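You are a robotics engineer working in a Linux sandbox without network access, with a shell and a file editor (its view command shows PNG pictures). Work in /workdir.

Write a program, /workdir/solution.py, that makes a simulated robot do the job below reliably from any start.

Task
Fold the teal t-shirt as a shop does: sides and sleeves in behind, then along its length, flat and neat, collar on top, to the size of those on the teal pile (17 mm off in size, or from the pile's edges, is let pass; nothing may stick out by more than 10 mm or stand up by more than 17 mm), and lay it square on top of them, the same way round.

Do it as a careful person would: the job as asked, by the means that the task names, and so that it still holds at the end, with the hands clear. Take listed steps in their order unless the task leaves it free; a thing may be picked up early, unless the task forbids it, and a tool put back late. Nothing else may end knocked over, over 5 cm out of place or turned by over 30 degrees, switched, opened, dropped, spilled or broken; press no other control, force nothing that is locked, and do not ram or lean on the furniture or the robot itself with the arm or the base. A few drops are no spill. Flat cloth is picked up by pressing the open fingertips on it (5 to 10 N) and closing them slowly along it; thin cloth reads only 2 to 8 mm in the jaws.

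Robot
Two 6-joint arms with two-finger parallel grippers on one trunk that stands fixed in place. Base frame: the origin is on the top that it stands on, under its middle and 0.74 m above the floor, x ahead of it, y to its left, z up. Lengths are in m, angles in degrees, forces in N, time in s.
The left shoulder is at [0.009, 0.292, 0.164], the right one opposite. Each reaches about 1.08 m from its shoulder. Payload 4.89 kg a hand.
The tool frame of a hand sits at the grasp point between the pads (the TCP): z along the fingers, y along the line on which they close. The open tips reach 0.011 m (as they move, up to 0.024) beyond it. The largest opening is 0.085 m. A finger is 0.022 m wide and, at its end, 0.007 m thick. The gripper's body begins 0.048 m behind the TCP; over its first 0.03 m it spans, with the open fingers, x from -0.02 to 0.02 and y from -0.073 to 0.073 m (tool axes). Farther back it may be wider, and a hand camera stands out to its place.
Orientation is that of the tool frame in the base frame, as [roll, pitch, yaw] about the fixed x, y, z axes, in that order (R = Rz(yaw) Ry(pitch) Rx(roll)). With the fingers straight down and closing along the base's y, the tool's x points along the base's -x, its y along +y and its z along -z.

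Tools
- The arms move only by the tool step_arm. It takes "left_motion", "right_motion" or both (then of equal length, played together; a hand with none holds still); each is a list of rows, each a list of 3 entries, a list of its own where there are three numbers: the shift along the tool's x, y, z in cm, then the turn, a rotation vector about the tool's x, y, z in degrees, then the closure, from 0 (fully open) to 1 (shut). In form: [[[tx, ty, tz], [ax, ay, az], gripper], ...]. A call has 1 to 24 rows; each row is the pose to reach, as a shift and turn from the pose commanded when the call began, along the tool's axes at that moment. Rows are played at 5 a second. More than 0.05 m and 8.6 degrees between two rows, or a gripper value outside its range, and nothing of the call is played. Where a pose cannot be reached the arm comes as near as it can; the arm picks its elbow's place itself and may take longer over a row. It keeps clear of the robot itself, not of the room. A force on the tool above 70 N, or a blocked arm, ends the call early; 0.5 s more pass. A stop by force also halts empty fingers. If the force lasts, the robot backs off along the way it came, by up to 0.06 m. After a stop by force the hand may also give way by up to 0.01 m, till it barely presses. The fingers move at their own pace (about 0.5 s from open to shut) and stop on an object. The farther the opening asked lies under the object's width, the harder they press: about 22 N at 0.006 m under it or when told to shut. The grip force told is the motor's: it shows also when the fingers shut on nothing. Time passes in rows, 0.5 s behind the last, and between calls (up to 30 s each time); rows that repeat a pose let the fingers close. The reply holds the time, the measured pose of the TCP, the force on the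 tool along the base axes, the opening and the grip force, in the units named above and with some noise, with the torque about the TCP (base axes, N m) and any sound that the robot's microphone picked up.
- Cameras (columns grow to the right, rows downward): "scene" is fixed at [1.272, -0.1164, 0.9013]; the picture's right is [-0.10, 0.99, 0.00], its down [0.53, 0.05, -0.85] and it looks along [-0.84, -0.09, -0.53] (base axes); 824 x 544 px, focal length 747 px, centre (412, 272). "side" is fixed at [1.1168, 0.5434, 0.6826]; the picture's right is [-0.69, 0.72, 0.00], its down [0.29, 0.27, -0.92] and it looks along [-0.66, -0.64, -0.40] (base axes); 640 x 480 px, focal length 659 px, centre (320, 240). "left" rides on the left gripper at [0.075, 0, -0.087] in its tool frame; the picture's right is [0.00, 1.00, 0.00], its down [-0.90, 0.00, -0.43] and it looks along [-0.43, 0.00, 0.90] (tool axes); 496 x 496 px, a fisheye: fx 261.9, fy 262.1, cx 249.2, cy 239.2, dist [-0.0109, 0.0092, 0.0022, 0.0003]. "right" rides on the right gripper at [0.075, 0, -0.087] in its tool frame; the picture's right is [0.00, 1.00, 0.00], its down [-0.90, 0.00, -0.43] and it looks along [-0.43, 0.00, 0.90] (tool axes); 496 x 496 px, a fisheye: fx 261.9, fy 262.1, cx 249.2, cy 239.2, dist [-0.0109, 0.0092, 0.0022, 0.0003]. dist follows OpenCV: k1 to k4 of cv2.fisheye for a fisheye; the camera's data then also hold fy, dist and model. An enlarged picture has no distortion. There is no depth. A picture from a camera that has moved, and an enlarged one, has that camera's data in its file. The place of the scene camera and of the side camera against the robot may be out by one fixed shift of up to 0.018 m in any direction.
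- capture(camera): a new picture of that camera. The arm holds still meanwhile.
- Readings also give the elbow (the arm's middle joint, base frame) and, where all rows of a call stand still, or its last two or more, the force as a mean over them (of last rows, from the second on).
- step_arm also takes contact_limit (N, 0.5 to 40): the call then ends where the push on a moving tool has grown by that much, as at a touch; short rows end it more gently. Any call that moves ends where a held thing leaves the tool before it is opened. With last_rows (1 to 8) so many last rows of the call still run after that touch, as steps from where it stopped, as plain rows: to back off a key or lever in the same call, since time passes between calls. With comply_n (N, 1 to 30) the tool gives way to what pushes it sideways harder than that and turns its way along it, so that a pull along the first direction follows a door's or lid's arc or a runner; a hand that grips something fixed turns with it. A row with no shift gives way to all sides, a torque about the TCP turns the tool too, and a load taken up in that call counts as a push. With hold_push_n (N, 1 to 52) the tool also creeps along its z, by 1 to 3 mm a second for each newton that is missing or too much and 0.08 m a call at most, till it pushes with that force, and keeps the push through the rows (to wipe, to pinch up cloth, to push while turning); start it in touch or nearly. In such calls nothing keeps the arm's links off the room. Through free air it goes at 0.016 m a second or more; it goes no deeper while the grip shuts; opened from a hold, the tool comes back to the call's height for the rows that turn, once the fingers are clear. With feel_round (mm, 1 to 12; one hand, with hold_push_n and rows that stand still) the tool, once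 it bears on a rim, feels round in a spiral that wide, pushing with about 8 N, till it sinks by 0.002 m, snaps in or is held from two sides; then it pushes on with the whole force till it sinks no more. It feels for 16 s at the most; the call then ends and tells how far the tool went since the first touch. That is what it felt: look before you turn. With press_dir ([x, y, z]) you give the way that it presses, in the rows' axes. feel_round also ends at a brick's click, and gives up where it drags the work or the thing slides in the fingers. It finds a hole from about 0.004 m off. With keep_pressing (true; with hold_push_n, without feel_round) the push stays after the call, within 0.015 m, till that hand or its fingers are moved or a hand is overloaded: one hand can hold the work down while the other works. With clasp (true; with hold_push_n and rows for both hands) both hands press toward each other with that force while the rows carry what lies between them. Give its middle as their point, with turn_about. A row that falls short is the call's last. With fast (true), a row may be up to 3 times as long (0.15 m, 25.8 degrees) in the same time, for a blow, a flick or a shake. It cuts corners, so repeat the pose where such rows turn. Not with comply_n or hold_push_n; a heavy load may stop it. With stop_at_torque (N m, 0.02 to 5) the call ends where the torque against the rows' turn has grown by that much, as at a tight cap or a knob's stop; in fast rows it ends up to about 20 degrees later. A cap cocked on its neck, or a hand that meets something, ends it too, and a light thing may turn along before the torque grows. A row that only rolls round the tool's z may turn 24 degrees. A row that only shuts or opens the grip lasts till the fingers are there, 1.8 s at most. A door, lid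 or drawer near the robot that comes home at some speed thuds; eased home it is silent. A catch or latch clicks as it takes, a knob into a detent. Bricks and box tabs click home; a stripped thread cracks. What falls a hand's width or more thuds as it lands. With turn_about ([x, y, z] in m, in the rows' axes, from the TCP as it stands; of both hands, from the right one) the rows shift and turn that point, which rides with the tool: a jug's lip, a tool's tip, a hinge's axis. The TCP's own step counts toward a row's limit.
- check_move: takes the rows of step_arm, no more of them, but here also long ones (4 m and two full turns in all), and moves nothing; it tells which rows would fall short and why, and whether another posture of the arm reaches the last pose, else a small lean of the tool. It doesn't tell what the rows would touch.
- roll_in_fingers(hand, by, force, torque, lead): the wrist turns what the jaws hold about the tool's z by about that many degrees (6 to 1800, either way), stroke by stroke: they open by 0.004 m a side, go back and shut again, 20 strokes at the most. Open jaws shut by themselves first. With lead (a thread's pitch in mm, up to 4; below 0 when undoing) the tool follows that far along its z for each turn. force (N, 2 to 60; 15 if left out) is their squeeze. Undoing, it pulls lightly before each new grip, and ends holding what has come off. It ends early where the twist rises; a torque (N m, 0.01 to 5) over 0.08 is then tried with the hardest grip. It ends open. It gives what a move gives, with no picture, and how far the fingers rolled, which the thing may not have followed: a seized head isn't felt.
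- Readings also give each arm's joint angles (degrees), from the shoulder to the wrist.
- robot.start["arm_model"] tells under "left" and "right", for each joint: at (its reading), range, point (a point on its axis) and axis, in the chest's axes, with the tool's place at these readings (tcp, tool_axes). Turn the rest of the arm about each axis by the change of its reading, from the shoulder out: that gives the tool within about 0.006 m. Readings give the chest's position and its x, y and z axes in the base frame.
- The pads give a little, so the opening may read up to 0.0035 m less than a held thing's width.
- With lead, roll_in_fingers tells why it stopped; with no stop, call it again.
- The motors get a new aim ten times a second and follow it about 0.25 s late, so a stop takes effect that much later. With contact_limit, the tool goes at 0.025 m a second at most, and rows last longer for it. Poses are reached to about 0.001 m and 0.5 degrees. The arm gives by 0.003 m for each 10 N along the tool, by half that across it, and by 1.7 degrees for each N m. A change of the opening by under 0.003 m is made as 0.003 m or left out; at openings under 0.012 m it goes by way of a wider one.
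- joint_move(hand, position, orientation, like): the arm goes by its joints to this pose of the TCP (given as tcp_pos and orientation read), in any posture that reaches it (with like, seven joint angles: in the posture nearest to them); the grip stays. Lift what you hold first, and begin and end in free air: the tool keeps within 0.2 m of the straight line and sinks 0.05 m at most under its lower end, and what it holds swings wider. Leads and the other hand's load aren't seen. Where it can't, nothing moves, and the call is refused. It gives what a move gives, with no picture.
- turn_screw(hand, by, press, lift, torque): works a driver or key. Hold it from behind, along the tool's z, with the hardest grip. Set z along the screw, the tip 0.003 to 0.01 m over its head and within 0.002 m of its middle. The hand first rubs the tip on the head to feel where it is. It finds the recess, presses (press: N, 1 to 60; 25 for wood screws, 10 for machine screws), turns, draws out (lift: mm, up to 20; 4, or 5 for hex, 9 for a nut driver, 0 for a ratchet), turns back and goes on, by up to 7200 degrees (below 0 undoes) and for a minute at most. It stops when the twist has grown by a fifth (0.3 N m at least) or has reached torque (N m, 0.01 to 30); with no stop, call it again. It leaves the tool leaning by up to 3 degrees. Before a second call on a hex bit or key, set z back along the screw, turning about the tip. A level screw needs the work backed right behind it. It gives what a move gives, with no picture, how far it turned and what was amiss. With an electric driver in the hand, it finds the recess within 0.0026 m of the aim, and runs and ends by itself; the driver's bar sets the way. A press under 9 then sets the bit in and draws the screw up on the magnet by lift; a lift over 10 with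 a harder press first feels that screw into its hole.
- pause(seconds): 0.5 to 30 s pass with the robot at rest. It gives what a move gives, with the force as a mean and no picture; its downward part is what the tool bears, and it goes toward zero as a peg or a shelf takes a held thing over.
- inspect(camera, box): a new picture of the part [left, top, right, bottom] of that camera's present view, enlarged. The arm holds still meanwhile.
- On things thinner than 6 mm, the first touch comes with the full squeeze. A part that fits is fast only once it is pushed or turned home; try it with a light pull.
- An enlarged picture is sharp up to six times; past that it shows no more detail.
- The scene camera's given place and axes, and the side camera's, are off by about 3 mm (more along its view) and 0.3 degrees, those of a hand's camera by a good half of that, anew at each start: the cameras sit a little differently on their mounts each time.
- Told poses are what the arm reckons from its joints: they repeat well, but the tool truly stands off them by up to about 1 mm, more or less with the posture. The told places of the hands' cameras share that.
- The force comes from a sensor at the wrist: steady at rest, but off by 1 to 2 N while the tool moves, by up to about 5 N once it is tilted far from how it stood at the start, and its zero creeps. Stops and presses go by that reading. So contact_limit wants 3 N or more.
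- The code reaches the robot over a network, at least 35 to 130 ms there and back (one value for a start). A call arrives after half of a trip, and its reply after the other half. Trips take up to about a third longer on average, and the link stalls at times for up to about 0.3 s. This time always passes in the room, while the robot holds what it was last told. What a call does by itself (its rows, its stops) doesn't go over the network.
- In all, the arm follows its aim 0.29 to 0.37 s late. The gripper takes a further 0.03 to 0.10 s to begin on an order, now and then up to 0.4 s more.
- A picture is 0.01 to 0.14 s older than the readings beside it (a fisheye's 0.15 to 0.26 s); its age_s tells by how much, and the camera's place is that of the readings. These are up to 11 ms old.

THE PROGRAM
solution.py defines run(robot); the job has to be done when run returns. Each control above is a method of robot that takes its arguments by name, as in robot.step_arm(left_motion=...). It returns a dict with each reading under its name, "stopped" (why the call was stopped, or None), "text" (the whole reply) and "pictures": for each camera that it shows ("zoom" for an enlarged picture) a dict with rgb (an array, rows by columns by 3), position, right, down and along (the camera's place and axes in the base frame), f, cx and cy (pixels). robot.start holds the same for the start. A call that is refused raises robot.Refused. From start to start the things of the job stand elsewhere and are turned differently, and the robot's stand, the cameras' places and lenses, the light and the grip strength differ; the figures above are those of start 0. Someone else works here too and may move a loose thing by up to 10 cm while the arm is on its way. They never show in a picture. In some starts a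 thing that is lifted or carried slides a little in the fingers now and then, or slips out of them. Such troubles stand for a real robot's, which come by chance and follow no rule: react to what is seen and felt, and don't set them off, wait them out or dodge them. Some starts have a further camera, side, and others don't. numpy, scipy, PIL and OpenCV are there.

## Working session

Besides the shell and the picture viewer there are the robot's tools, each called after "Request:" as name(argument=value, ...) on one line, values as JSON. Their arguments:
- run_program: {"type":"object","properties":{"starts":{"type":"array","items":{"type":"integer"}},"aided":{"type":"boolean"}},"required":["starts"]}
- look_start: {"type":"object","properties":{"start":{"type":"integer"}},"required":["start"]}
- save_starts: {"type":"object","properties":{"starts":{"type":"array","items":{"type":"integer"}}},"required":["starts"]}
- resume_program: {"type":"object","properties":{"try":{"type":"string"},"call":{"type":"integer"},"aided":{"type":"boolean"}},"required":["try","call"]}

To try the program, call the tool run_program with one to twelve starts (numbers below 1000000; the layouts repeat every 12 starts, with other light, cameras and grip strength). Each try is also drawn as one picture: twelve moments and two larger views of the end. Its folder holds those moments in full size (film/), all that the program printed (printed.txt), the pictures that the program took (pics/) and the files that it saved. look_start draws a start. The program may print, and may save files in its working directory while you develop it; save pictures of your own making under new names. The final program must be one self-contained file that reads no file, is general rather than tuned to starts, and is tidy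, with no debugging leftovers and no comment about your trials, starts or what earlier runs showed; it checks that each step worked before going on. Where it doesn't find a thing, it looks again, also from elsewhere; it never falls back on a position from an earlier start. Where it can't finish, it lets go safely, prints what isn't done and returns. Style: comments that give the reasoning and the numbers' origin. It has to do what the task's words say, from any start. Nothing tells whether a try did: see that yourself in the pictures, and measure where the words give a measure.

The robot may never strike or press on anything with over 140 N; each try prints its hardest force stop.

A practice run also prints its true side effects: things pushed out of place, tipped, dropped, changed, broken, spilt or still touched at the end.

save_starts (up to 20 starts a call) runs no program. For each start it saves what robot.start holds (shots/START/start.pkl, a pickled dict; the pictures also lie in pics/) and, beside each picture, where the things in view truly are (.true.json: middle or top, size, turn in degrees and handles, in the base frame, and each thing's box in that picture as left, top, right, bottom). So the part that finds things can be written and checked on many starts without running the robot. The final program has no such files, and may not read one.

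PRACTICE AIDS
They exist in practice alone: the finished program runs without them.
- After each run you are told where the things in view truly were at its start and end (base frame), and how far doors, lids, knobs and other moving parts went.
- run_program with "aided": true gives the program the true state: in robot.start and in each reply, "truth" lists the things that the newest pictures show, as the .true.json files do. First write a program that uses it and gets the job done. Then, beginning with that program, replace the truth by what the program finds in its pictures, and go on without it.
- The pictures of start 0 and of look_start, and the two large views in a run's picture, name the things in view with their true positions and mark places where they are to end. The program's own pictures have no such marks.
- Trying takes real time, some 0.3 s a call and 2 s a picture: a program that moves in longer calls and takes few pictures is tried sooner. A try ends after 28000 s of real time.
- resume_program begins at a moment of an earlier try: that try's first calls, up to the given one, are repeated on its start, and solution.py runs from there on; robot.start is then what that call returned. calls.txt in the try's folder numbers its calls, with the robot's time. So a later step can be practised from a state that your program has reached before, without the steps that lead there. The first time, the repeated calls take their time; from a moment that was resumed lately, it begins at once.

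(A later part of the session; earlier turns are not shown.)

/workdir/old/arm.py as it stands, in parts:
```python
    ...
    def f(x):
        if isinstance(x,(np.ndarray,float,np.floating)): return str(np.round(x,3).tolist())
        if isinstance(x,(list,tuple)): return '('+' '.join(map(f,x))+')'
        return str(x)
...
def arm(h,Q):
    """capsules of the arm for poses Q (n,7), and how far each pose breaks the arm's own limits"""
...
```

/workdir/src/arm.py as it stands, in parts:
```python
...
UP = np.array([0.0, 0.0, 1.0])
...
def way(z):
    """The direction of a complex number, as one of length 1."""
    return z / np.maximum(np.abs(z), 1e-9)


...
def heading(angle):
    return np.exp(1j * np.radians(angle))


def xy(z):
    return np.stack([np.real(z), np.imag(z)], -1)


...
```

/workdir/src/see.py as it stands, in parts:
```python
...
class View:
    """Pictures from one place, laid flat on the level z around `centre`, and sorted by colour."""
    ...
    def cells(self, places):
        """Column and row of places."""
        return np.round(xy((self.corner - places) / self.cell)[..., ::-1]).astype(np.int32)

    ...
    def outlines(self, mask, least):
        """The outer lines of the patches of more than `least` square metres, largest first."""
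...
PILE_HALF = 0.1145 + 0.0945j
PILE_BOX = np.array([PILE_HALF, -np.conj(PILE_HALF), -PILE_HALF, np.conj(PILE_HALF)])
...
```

Request:
run_program(starts=[1008,1009,1010,1011,1012,1013,1014,1015,1016,1017,1018,1019], aided=false)

```text
start 1008: the program ran to its end; ended at 644 s after 361 calls; force stops 0; side effects: none; picture: runs/044_start1008/film.png
truly, at the start (base frame, m): teal t-shirt middle [0.191, -0.082, 0.032], its own corners (two of the hem, then the upper outer ends) [[0.268, -0.042, 0.002], [0.2, -0.083, 0.002], [0.115, -0.002, 0.001], [0.268, -0.136, 0.001]], the middle of its top edge [0.097, -0.083, 0.002], 21% lying open; folded teal t-shirt middle [0.38, -0.281, 0.031], turned 90.0 degrees; folded teal t-shirt middle [0.37, -0.284, 0.01], turned 87.0 degrees
truly, at the end (base frame, m): teal t-shirt middle [0.403, -0.28, 0.054], its own corners (two of the hem, then the upper outer ends) [[0.312, -0.31, 0.051], [0.337, -0.268, 0.052], [0.347, -0.257, 0.051], [0.415, -0.281, 0.048]], the middle of its top edge [0.283, -0.288, 0.043], 28% lying open; folded teal t-shirt middle [0.385, -0.281, 0.031], turned 89.0 degrees; folded teal t-shirt middle [0.375, -0.283, 0.01], turned 87.0 degrees

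start 1009: the program ran to its end; ended at 1188 s after 648 calls; force stops 0; side effects: none; picture: runs/044_start1009/film.png
truly, at the start (base frame, m): teal t-shirt middle [0.229, -0.058, 0.032], its own corners (two of the hem, then the upper outer ends) [[0.301, -0.009, 0.002], [0.238, -0.058, 0.002], [0.144, 0.012, 0.001], [0.312, -0.102, 0.001]], the middle of its top edge [0.136, -0.07, 0.002], 20% lying open; folded teal t-shirt middle [0.381, -0.301, 0.031], turned 95.0 degrees; folded teal t-shirt middle [0.369, -0.308, 0.01], turned 92.0 degrees
truly, at the end (base frame, m): teal t-shirt middle [0.406, -0.294, 0.053], its own corners (two of the hem, then the upper outer ends) [[0.316, -0.336, 0.051], [0.308, -0.281, 0.055], [0.362, -0.288, 0.047], [0.411, -0.287, 0.057]], the middle of its top edge [0.292, -0.312, 0.044], 28% lying open; folded teal t-shirt middle [0.385, -0.298, 0.031], turned 97.0 degrees; folded teal t-shirt middle [0.374, -0.307, 0.01], turned 95.0 degrees

start 1010: the program ran to its end; ended at 371 s after 211 calls; force stops 0; side effects: none; picture: runs/044_start1010/film.png
truly, at the start (base frame, m): teal t-shirt middle [0.245, -0.008, 0.032], its own corners (two of the hem, then the upper outer ends) [[0.332, -0.01, 0.002], [0.253, -0.013, 0.002], [0.217, 0.098, 0.001], [0.287, -0.092, 0.001]], the middle of its top edge [0.163, 0.037, 0.002], 21% lying open; folded teal t-shirt middle [0.304, -0.369, 0.031], turned 90.0 degrees; folded teal t-shirt middle [0.294, -0.372, 0.01], turned 88.0 degrees
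truly, at the end (base frame, m): teal t-shirt middle [0.318, -0.371, 0.053], its own corners (two of the hem, then the upper outer ends) [[0.238, -0.39, 0.057], [0.238, -0.343, 0.051], [0.266, -0.389, 0.049], [0.311, -0.34, 0.061]], the middle of its top edge [0.197, -0.364, 0.043], 28% lying open; folded teal t-shirt middle [0.305, -0.368, 0.031], turned 87.0 degrees; folded teal t-shirt middle [0.295, -0.367, 0.01], turned 84.0 degrees

start 1011: the program ran to its end; ended at 345 s after 184 calls; force stops 0; side effects: none; picture: runs/044_start1011/film.png
truly, at the start (base frame, m): teal t-shirt middle [0.238, -0.172, 0.032], its own corners (two of the hem, then the upper outer ends) [[0.325, -0.182, 0.002], [0.245, -0.178, 0.002], [0.221, -0.063, 0.001], [0.272, -0.259, 0.001]], the middle of its top edge [0.16, -0.119, 0.002], 21% lying open; folded teal t-shirt middle [0.363, -0.465, 0.031], turned 88.0 degrees; folded teal t-shirt middle [0.353, -0.466, 0.01], turned 85.0 degrees
truly, at the end (base frame, m): teal t-shirt middle [0.385, -0.464, 0.053], its own corners (two of the hem, then the upper outer ends) [[0.294, -0.484, 0.051], [0.3, -0.438, 0.051], [0.373, -0.507, 0.05], [0.378, -0.424, 0.055]], the middle of its top edge [0.271, -0.465, 0.043], 27% lying open; folded teal t-shirt middle [0.365, -0.466, 0.031], turned 86.0 degrees; folded teal t-shirt middle [0.355, -0.465, 0.01], turned 83.0 degrees

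start 1012: the program ran to its end; ended at 645 s after 344 calls; force stops 0; side effects: none; picture: runs/044_start1012/film.png
truly, at the start (base frame, m): teal t-shirt middle [0.284, 0.384, 0.032], its own corners (two of the hem, then the upper outer ends) [[0.202, 0.357, 0.002], [0.276, 0.386, 0.002], [0.346, 0.292, 0.001], [0.218, 0.449, 0.001]], the middle of its top edge [0.377, 0.368, 0.002], 20% lying open; folded teal t-shirt middle [0.252, 0.621, 0.031], turned -94.0 degrees; folded teal t-shirt middle [0.262, 0.62, 0.01], turned -96.0 degrees
truly, at the end (base frame, m): teal t-shirt middle [0.244, 0.624, 0.053], its own corners (two of the hem, then the upper outer ends) [[0.326, 0.65, 0.053], [0.315, 0.584, 0.05], [0.308, 0.587, 0.048], [0.247, 0.599, 0.064]], the middle of its top edge [0.363, 0.611, 0.043], 29% lying open; folded teal t-shirt middle [0.256, 0.621, 0.031], turned -96.0 degrees

start 1013: the program ran to its end; ended at 482 s after 262 calls; force stops 0; side effects: none; picture: runs/044_start1013/film.png
truly, at the start (base frame, m): teal t-shirt middle [0.15, -0.22, 0.032], its own corners (two of the hem, then the upper outer ends) [[0.235, -0.235, 0.002], [0.156, -0.226, 0.002], [0.139, -0.11, 0.001], [0.178, -0.309, 0.001]], the middle of its top edge [0.075, -0.163, 0.002], 21% lying open; folded teal t-shirt middle [0.315, -0.534, 0.031], turned 83.0 degrees; folded teal t-shirt middle [0.305, -0.53, 0.01], turned 80.0 degrees
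truly, at the end (base frame, m): teal t-shirt middle [0.334, -0.535, 0.053], its own corners (two of the hem, then the upper outer ends) [[0.254, -0.55, 0.051], [0.248, -0.501, 0.052], [0.321, -0.561, 0.049], [0.327, -0.488, 0.054]], the middle of its top edge [0.211, -0.517, 0.043], 28% lying open; folded teal t-shirt middle [0.316, -0.532, 0.031], turned 79.0 degrees; folded teal t-shirt middle [0.306, -0.53, 0.01], turned 77.0 degrees

start 1014: the program ran to its end; ended at 398 s after 219 calls; force stops 0; side effects: none; picture: runs/044_start1014/film.png
truly, at the start (base frame, m): teal t-shirt middle [0.19, -0.072, 0.032], its own corners (two of the hem, then the upper outer ends) [[0.272, -0.044, 0.002], [0.198, -0.075, 0.001], [0.126, 0.018, 0.001], [0.257, -0.136, 0.001]], the middle of its top edge [0.097, -0.059, 0.002], 20% lying open; folded teal t-shirt middle [0.277, -0.248, 0.031], turned 119.0 degrees; folded teal t-shirt middle [0.271, -0.252, 0.01], turned 116.0 degrees
truly, at the end (base frame, m): teal t-shirt middle [0.298, -0.242, 0.053], its own corners (two of the hem, then the upper outer ends) [[0.26, -0.322, 0.053], [0.218, -0.253, 0.048], [0.313, -0.271, 0.056], [0.289, -0.207, 0.054]], the middle of its top edge [0.182, -0.312, 0.044], 30% lying open; folded teal t-shirt middle [0.28, -0.248, 0.031], turned 118.0 degrees; folded teal t-shirt middle [0.274, -0.252, 0.01], turned 116.0 degrees

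start 1015: the program ran to its end; ended at 455 s after 247 calls; force stops 0; side effects: none; picture: runs/044_start1015/film.png
truly, at the start (base frame, m): teal t-shirt middle [0.311, 0.309, 0.032], its own corners (two of the hem, then the upper outer ends) [[0.224, 0.303, 0.002], [0.303, 0.314, 0.002], [0.349, 0.206, 0.001], [0.261, 0.389, 0.001]], the middle of its top edge [0.397, 0.273, 0.002], 20% lying open; folded teal t-shirt middle [0.264, 0.654, 0.031], turned -84.0 degrees; folded teal t-shirt middle [0.276, 0.663, 0.01], turned -87.0 degrees
truly, at the end (base frame, m): teal t-shirt middle [0.261, 0.65, 0.053], its own corners (two of the hem, then the upper outer ends) [[0.33, 0.683, 0.051], [0.339, 0.621, 0.057], [0.327, 0.634, 0.047], [0.285, 0.61, 0.055]], the middle of its top edge [0.382, 0.67, 0.042], 28% lying open; folded teal t-shirt middle [0.269, 0.652, 0.031], turned -87.0 degrees; folded teal t-shirt middle [0.28, 0.658, 0.01], turned -89.0 degrees

start 1016: the program ran to its end; ended at 304 s after 166 calls; force stops 0; side effects: none; picture: runs/044_start1016/film.png
truly, at the start (base frame, m): teal t-shirt middle [0.225, -0.084, 0.032], its own corners (two of the hem, then the upper outer ends) [[0.309, -0.065, 0.002], [0.233, -0.087, 0.002], [0.172, 0.013, 0.001], [0.285, -0.155, 0.001]], the middle of its top edge [0.134, -0.059, 0.002], 21% lying open; folded teal t-shirt middle [0.377, -0.329, 0.031], turned 82.0 degrees; folded teal t-shirt middle [0.367, -0.325, 0.01], turned 80.0 degrees
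truly, at the end (base frame, m): teal t-shirt middle [0.399, -0.325, 0.053], its own corners (two of the hem, then the upper outer ends) [[0.305, -0.334, 0.055], [0.327, -0.29, 0.053], [0.377, -0.338, 0.053], [0.409, -0.284, 0.055]], the middle of its top edge [0.27, -0.307, 0.044], 28% lying open; folded teal t-shirt middle [0.374, -0.327, 0.031], turned 78.0 degrees; folded teal t-shirt middle [0.365, -0.325, 0.01], turned 76.0 degrees

start 1017: the program ran to its end; ended at 271 s after 146 calls; force stops 0; side effects: none; picture: runs/044_start1017/film.png
truly, at the start (base frame, m): teal t-shirt middle [0.232, 0.044, 0.032], its own corners (two of the hem, then the upper outer ends) [[0.149, 0.018, 0.002], [0.223, 0.047, 0.002], [0.292, -0.049, 0.001], [0.166, 0.109, 0.001]], the middle of its top edge [0.324, 0.027, 0.002], 21% lying open
truly, at the end (base frame, m): teal t-shirt middle [0.203, 0.216, 0.053], its own corners (two of the hem, then the upper outer ends) [[0.274, 0.271, 0.053], [0.285, 0.211, 0.052], [0.228, 0.254, 0.049], [0.226, 0.187, 0.055]], the middle of its top edge [0.323, 0.254, 0.044], 29% lying open; folded teal t-shirt middle [0.22, 0.226, 0.031], turned -73.0 degrees; folded teal t-shirt middle [0.229, 0.237, 0.01], turned -76.0 degrees

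start 1018: the program ran to its end; ended at 280 s after 154 calls; force stops 0; side effects: none; picture: runs/044_start1018/film.png
truly, at the start (base frame, m): teal t-shirt middle [0.296, -0.044, 0.032], its own corners (two of the hem, then the upper outer ends) [[0.382, -0.032, 0.002], [0.304, -0.047, 0.002], [0.251, 0.057, 0.001], [0.35, -0.12, 0.001]], the middle of its top edge [0.207, -0.012, 0.002], 21% lying open; folded teal t-shirt middle [0.284, -0.27, 0.031], turned 107.0 degrees
truly, at the end (base frame, m): teal t-shirt middle [0.307, -0.268, 0.053], its own corners (two of the hem, then the upper outer ends) [[0.24, -0.315, 0.051], [0.214, -0.27, 0.051], [0.289, -0.295, 0.053], [0.296, -0.239, 0.061]], the middle of its top edge [0.196, -0.308, 0.043], 29% lying open; folded teal t-shirt middle [0.291, -0.273, 0.031], turned 110.0 degrees; folded teal t-shirt middle [0.282, -0.283, 0.01], turned 107.0 degrees

start 1019: the program ran to its end; ended at 426 s after 231 calls; force stops 0; side effects: none; picture: runs/044_start1019/film.png
truly, at the start (base frame, m): teal t-shirt middle [0.242, -0.009, 0.032], its own corners (two of the hem, then the upper outer ends) [[0.327, -0.03, 0.002], [0.248, -0.016, 0.002], [0.238, 0.101, 0.001], [0.265, -0.1, 0.001]], the middle of its top edge [0.171, 0.052, 0.002], 20% lying open; folded teal t-shirt middle [0.38, -0.338, 0.031], turned 80.0 degrees; folded teal t-shirt middle [0.37, -0.336, 0.01], turned 77.0 degrees
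truly, at the end (base frame, m): teal t-shirt middle [0.39, -0.339, 0.053], its own corners (two of the hem, then the upper outer ends) [[0.297, -0.351, 0.052], [0.325, -0.302, 0.051], [0.334, -0.349, 0.047], [0.384, -0.316, 0.063]], the middle of its top edge [0.271, -0.316, 0.044], 29% lying open; folded teal t-shirt middle [0.375, -0.337, 0.031], turned 76.0 degrees; folded teal t-shirt middle [0.365, -0.337, 0.01], turned 74.0 degrees
```

```bash
cd /workdir; for d in runs/044*; do echo $d $(cat $d/printed.txt | wc -c) $(ls $d/film | tail -3 | tr '\n' ' ') $(ls $d/pics | tail -4 | tr '\n' ' '); done; cat dev/cmpv.py | head -30; cat dev/mont.py; tail -5 runs/044_start1008/calls.txt
```

```text
runs/044_start1008 0 09_406s.png 10_561s.png 11_644s.png 408_right.json 408_right.png 409_zoom.json 409_zoom.png
runs/044_start1009 0 09_888s.png 10_1040s.png 11_1188s.png 705_right.json 705_right.png 706_zoom.json 706_zoom.png
runs/044_start1010 0 09_266s.png 10_316s.png 11_371s.png 249_right.json 249_right.png 250_zoom.json 250_zoom.png
runs/044_start1011 0 09_231s.png 10_295s.png 11_345s.png 218_right.json 218_right.png 219_zoom.json 219_zoom.png
runs/044_start1012 0 09_411s.png 10_568s.png 11_645s.png 391_left.json 391_left.png 392_zoom.json 392_zoom.png
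runs/044_start1013 0 09_318s.png 10_396s.png 11_482s.png 304_right.json 304_right.png 305_zoom.json 305_zoom.png
runs/044_start1014 0 09_281s.png 10_332s.png 11_398s.png 258_right.json 258_right.png 259_zoom.json 259_zoom.png
runs/044_start1015 0 09_306s.png 10_380s.png 11_455s.png 289_left.json 289_left.png 290_zoom.json 290_zoom.png
runs/044_start1016 0 09_219s.png 10_259s.png 11_304s.png 199_right.json 199_right.png 200_zoom.json 200_zoom.png
runs/044_start1017 0 09_197s.png 10_237s.png 11_271s.png 177_left.json 177_left.png 178_zoom.json 178_zoom.png
runs/044_start1018 0 09_198s.png 10_237s.png 11_280s.png 185_right.json 185_right.png 186_zoom.json 186_zoom.png
runs/044_start1019 0 09_290s.png 10_359s.png 11_426s.png 271_right.json 271_right.png 272_zoom.json 272_zoom.png
import glob,json,sys,os,time
def mod(d):
    g={}; exec(open(d+'/arm.py').read(),g); exec(open(d+'/see.py').read(),g); return g
O,N=mod('old/src_035'),mod('src'); np,cv2=N['np'],N['cv2']
def load(f):
    p=json.load(open(f)); p['rgb']=cv2.imread(f[:-4]+'png')[:,:,::-1].copy(); p['position']=np.array(p['position']); return p
def F(l): return [('%.3f%+.3f'%(m.real,m.imag),round(N['degrees'](t),1)) for m,t in l]
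def differ(a,b,tol=0.003,ang=2.5): return len(a)!=len(b) or any(abs(x[0]-y[0])>tol or abs(N['degrees'](x[1]/y[1]))>ang for x,y in zip(a,b))
if sys.argv[1]=='wide':
  n=k=0
  for f in sorted(sum((glob.glob(p) for p in sys.argv[2:]),[])):
    if 'true' in f: continue
    P=load(f); r=[]
    for M in O,N:
        v=M['View']([P],0.0,0.35+0j,0.35+0.9j,0.002)
        r.append((M['find_piles'](M['View']([P],0.039,0.35+0j,0.35+0.9j,0.002)),M['front_edge'](v,0) if M is O else v.front))
    n+=1; k+=len(r[1][0])
    if differ(r[0][0],r[1][0]) or abs(min(r[0][1] or 1,0.56)-min(r[1][1] or 1,0.56))>0.005: print(f,F(r[0][0]),F(r[1][0]),r[0][1],r[1][1])
  print(n,k)
else:
  n=k=0
  for z in sorted(sum((glob.glob(p+'/pics/*_zoom.json') for p in sys.argv[2:]),[])):
    d=os.path.dirname(z); i=int(os.path.basename(z)[:3]); w=glob.glob(d+'/%03d_[lr]*.json'%(i-1))
    if not w: continue
    P=[load(w[0]),load(z)]; e=P[0]['position']; c=complex(*e[:2])
    if e[2]<0.3: continue
    n+=1
    if abs(e[2]-0.411)<0.01:
        for lev,like in((0.039,0.8),(0.066,0.6)):
            a,b=(M['find_piles'](M['View'](P,lev,c,0.24+0.24j),like) for M in(O,N)); k+=len(b)
import sys,cv2,numpy as np,os,glob
def mont(files,out,cols=3,h=496):
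    ims=[]
    for f in files:
        im=cv2.imread(f); im=cv2.resize(im,(int(im.shape[1]*h/im.shape[0]),h),interpolation=cv2.INTER_AREA)
        cv2.putText(im,os.path.basename(f)[:-4],(4,16),0,0.5,(0,0,255),1); ims.append(im)
    rows=[np.hstack(ims[i:i+cols]) for i in range(0,len(ims),cols)]
    W=max(r.shape[1] for r in rows)
    cv2.imwrite(out,np.vstack([np.pad(r,((0,0),(0,W-r.shape[1]),(0,0))) for r in rows]))
if __name__=='__main__':
    mont(sys.argv[3:],'/workdir/tmp/a.png',int(sys.argv[1]),int(sys.argv[2]))
357 641.2 s step_arm
358 642.3 s step_arm
359 643.9 s step_arm
360 644.0 s capture
361 644.0 s inspect
```

View /workdir/runs/044_start1008/film.png

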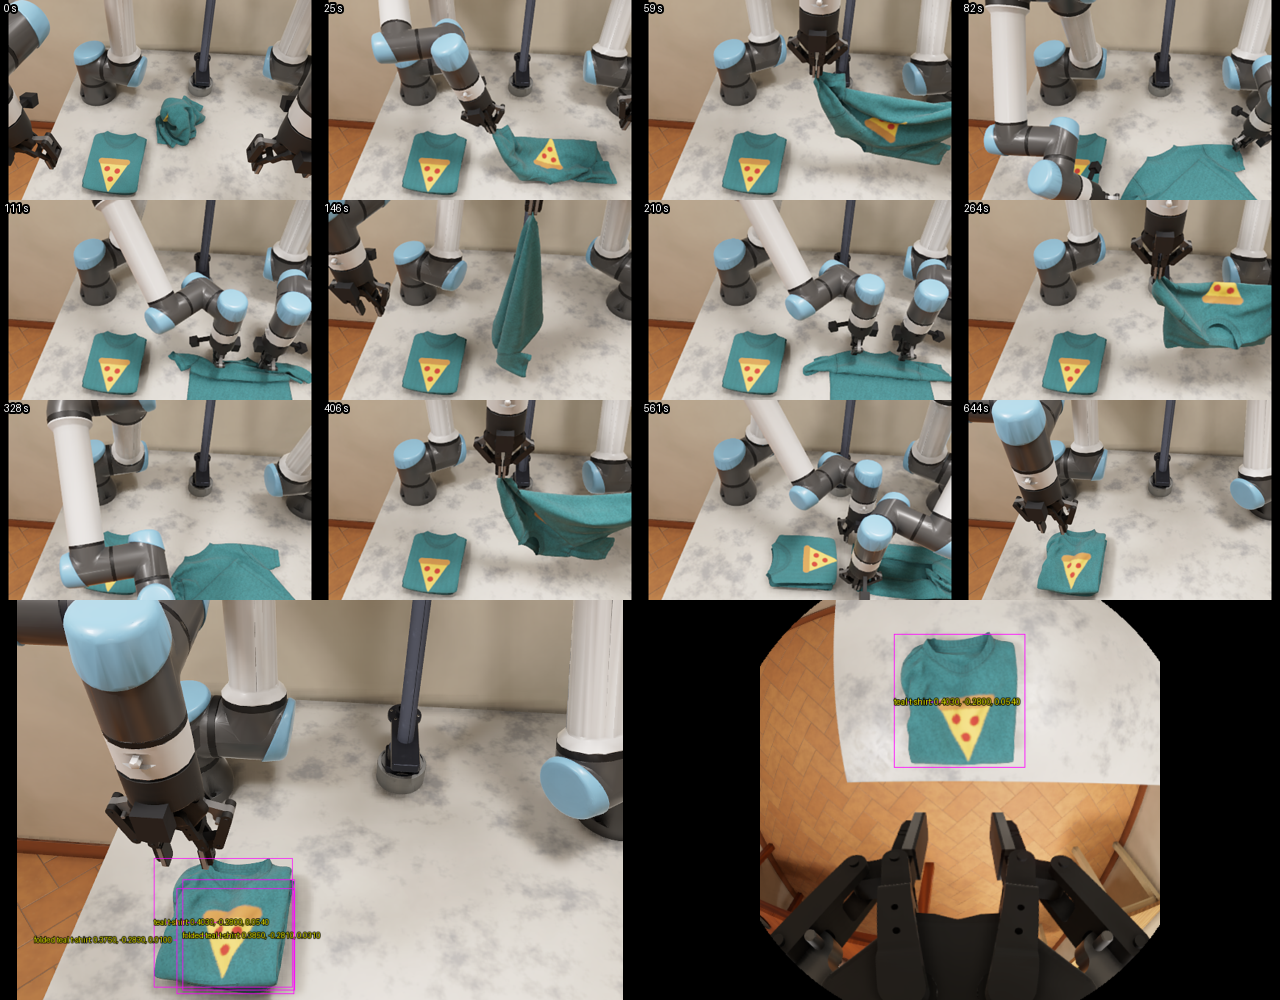

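```bash
cd /workdir && cat > dev/measure.py <<'E'
"""usage: measure.py TAG start:x,y,yaw ...  (true top pile shirt at the end) -> tmp/a.png and numbers"""
import sys,glob,json,os
exec(open('/workdir/src/arm.py').read()); exec(open('/workdir/src/see.py').read())
def load(f):
    p=json.load(open(f)); p['rgb']=cv2.imread(f[:-4]+'png')[:,:,::-1].copy(); p['position']=np.array(p['position']); return p
tag=sys.argv[1]; tops=[]; sides=[]
for a in sys.argv[2:]:
    n,v=a.split(':'); x,y,yaw=map(float,v.split(',')); m,r=complex(x,y),heading(yaw+90)
    fs=sorted(glob.glob(f'/workdir/runs/{tag}_start{n}/pics/*.json'),key=lambda f:int(os.path.basename(f).split('_')[0]))
    P=[load(f) for f in fs[-2:]]
    fr=np.array([[*xy(r),0],[*xy(1j*r),0],UP]); Q=[{**p,'position':fr@(p['position']-np.r_[xy(m),0]),**{k:fr@p[k] for k in('right','down','along')}} for p in P]
    V=View(P,0.058,m,0.24+0.24j); line=(V.outlines(V.cloth,0.01)[0]-m)/r
    over=np.array([xy(line).max(0),-xy(line).min(0)])-xy(PILE_HALF)
    W=View(Q,0.058,0j,0.145+0.125j,0.0007); im=np.ascontiguousarray(W.rgb[:,:,::-1]); cv2.polylines(im,[W.cells(PILE_BOX)],True,(0,0,255),1); cv2.putText(im,n,(4,16),0,0.6,(0,0,255),2); tops.append(im)
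    h=None
    for i in range(len(fs)-1,0,-1):
        j=json.load(open(fs[i]))
        if 'zoom' in fs[i] and j['position'][2]<0.1:
            P=[load(fs[i-1]),load(fs[i])]; e=P[0]['position']; t=way(complex(*P[0]['along'][:2])); c=complex(*e[:2])+0.332*t
            fr=np.array([UP,[*xy(1j*t),0],[*xy(-t),0]])
            S=View([{**p,'position':fr@(p['position']-np.r_[xy(c),0]),**{k:fr@p[k] for k in('right','down','along')}} for p in P],0.0,0.03+0j,0.1+0.15j,0.0006)
            h=S.outlines(S.pale_teal,0.005)[0].real.max(); s=np.ascontiguousarray(S.rgb[:,:,::-1]); k=S.cells(np.array([0.08+0j]))[0,1]; cv2.line(s,(0,k),(999,k),(0,0,255),1)
            sides.append(cv2.resize(s[30:270],(im.shape[1],int(240*im.shape[1]/s.shape[1])),interpolation=cv2.INTER_AREA)); break
    print(n,'collar %+.3f fold %+.3f sides %+.3f %+.3f  size %+.3f %+.3f  height %.3f'%(over[0,0],over[1,0],over[0,1],over[1,1],*over.sum(0),h))
T=[np.vstack(p) for p in zip(tops,sides)]
T+=[0*T[0]]*(-len(T)%4)
cv2.imwrite('/workdir/tmp/a.png',np.vstack([np.hstack(T[i:i+4]) for i in range(0,len(T),4)]))
E
python3 dev/measure.py 044 1008:0.385,-0.281,89 1009:0.385,-0.298,97 1010:0.305,-0.368,87 1011:0.365,-0.466,86 1012:0.256,0.621,-96 1013:0.316,-0.532,79 1014:0.28,-0.248,118 1015:0.269,0.652,-87 1016:0.374,-0.327,78 1017:0.22,0.226,-73 1018:0.291,-0.273,110 1019:0.375,-0.337,76
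```

```text
1008 collar -0.002 fold +0.002 sides +0.006 -0.003  size +0.000 +0.003  height 0.072
1009 collar -0.014 fold +0.005 sides -0.002 +0.004  size -0.010 +0.002  height 0.073
1010 collar +0.002 fold -0.001 sides +0.002 -0.006  size +0.001 -0.005  height 0.073
1011 collar -0.008 fold +0.007 sides -0.005 +0.002  size -0.001 -0.003  height 0.076
1012 collar +0.007 fold -0.000 sides -0.002 -0.003  size +0.007 -0.005  height 0.070
1013 collar -0.006 fold +0.004 sides -0.006 -0.002  size -0.002 -0.008  height 0.071
1014 collar +0.005 fold +0.004 sides +0.005 -0.005  size +0.009 -0.000  height 0.071
1015 collar +0.007 fold +0.001 sides -0.007 -0.003  size +0.008 -0.010  height 0.072
1016 collar -0.004 fold +0.006 sides -0.011 +0.011  size +0.002 +0.000  height 0.073
1017 collar +0.000 fold +0.006 sides -0.004 +0.008  size +0.006 +0.004  height 0.077
1018 collar -0.004 fold +0.002 sides +0.004 -0.002  size -0.002 +0.002  height 0.069
1019 collar +0.002 fold -0.002 sides -0.003 +0.001  size +0.000 -0.003  height 0.075
```

View /workdir/tmp/a.png

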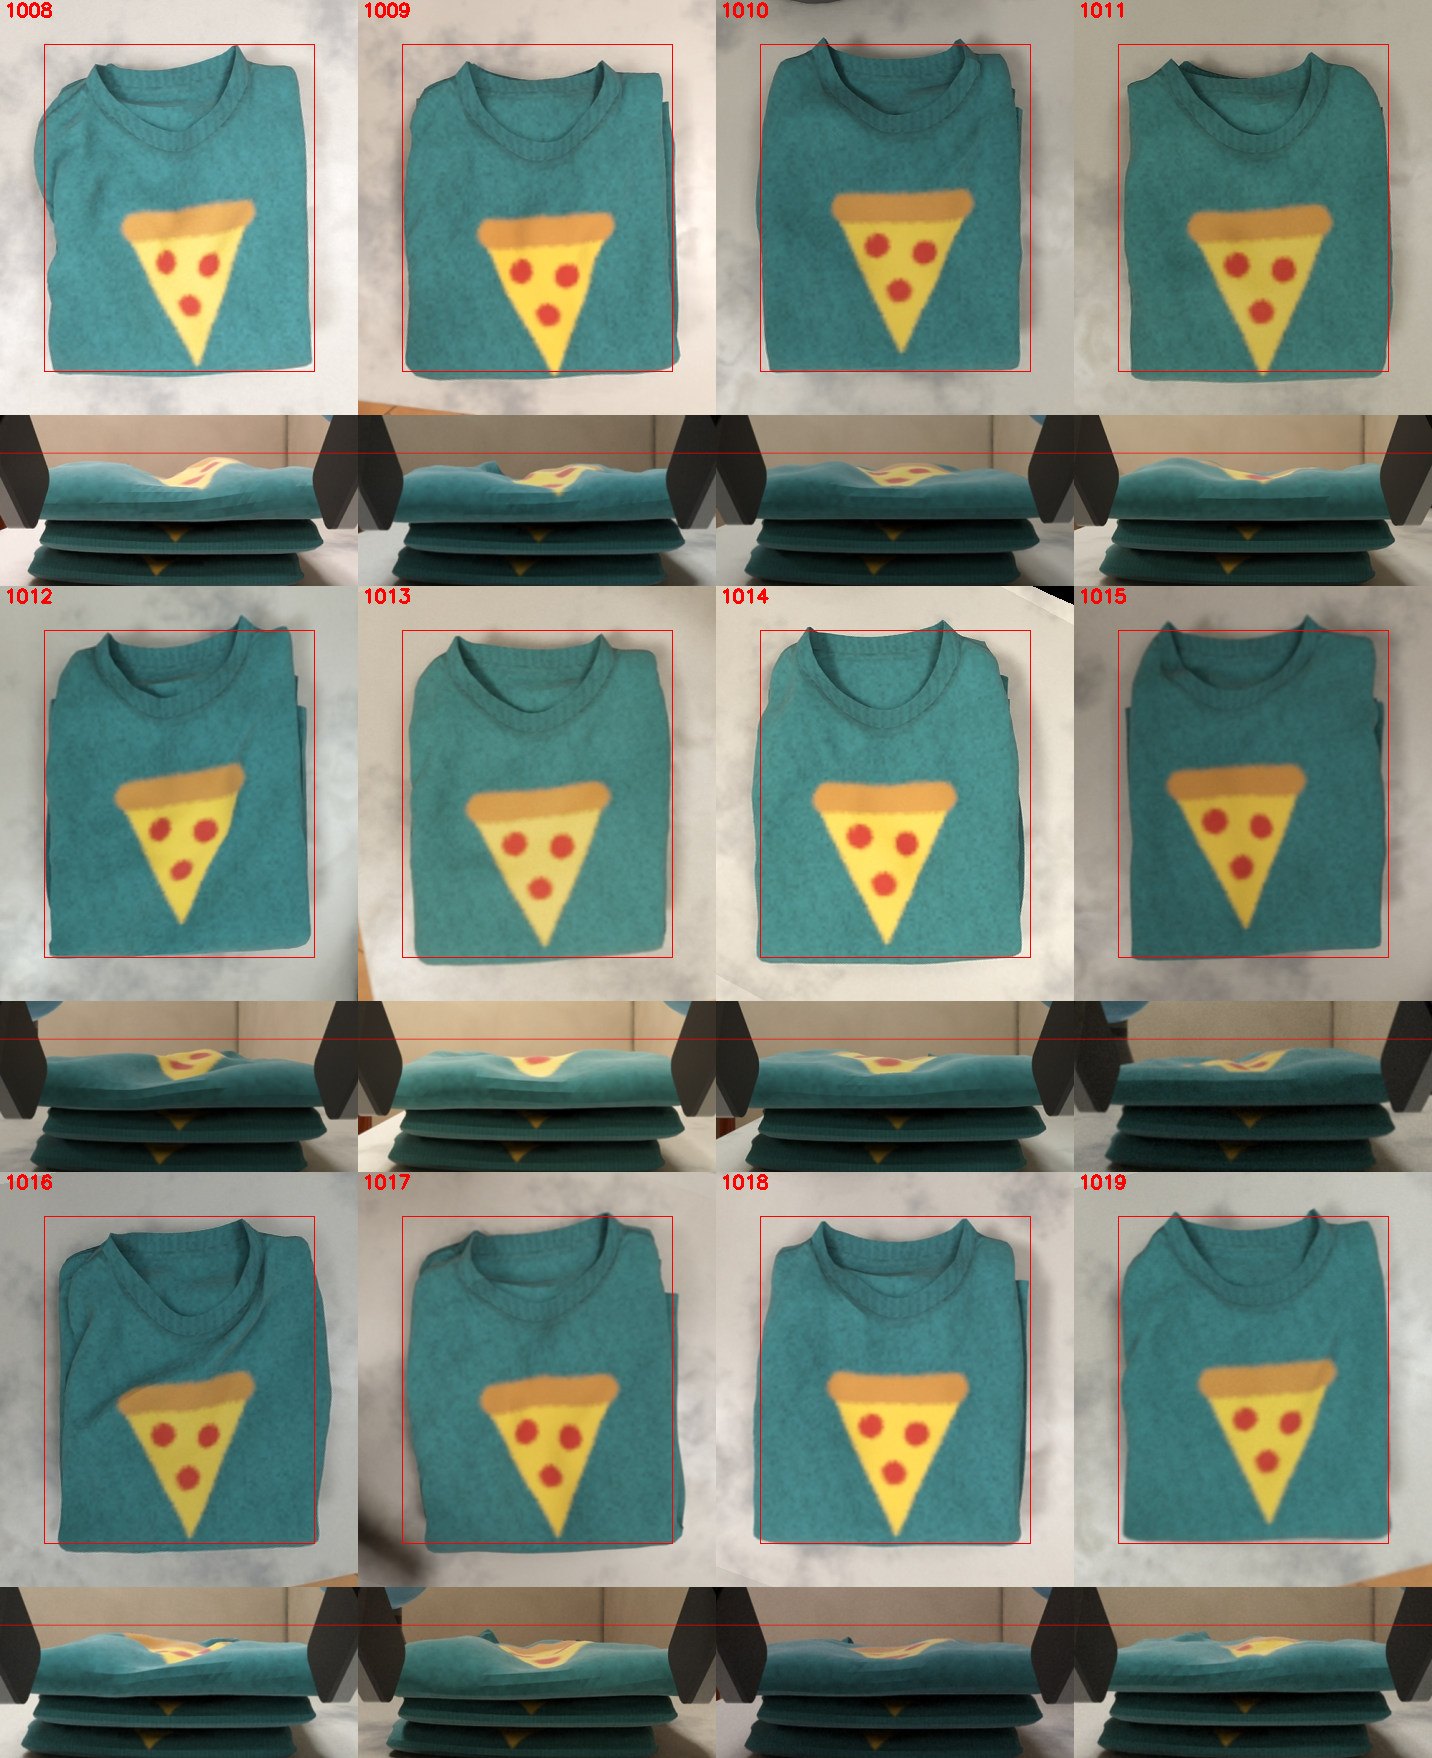

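```bash
cd /workdir && cat > dev/zooms.py <<'E'
import sys,glob,os,json,cv2,numpy as np
d=sys.argv[1]; fs=sorted(glob.glob(d+'/pics/*_zoom.png'),key=lambda f:int(os.path.basename(f).split('_')[0]))
T={int(l.split()[0]):l.split()[1] for l in open(d+'/calls.txt') if l[0].isdigit()}
ins=[int(l.split()[0]) for l in open(d+'/calls.txt') if 'inspect' in l]
ims=[]
for f,c in zip(fs,ins):
    im=cv2.resize(cv2.imread(f),(200,190),interpolation=cv2.INTER_AREA); cv2.putText(im,f'{c} {T[c]}',(3,14),0,0.5,(0,0,255),1); ims.append(im)
ims+=[0*ims[0]]*(-len(ims)%8)
cv2.imwrite(sys.argv[2] if len(sys.argv)>2 else '/workdir/tmp/a.png',np.vstack([np.hstack(ims[i:i+8]) for i in range(0,len(ims),8)]))
E
python3 dev/zooms.py runs/044_start1009; python3 dev/zooms.py runs/044_start1008 tmp/b.png; python3 dev/zooms.py runs/044_start1012 tmp/c.png
```

```text
(no output)
```

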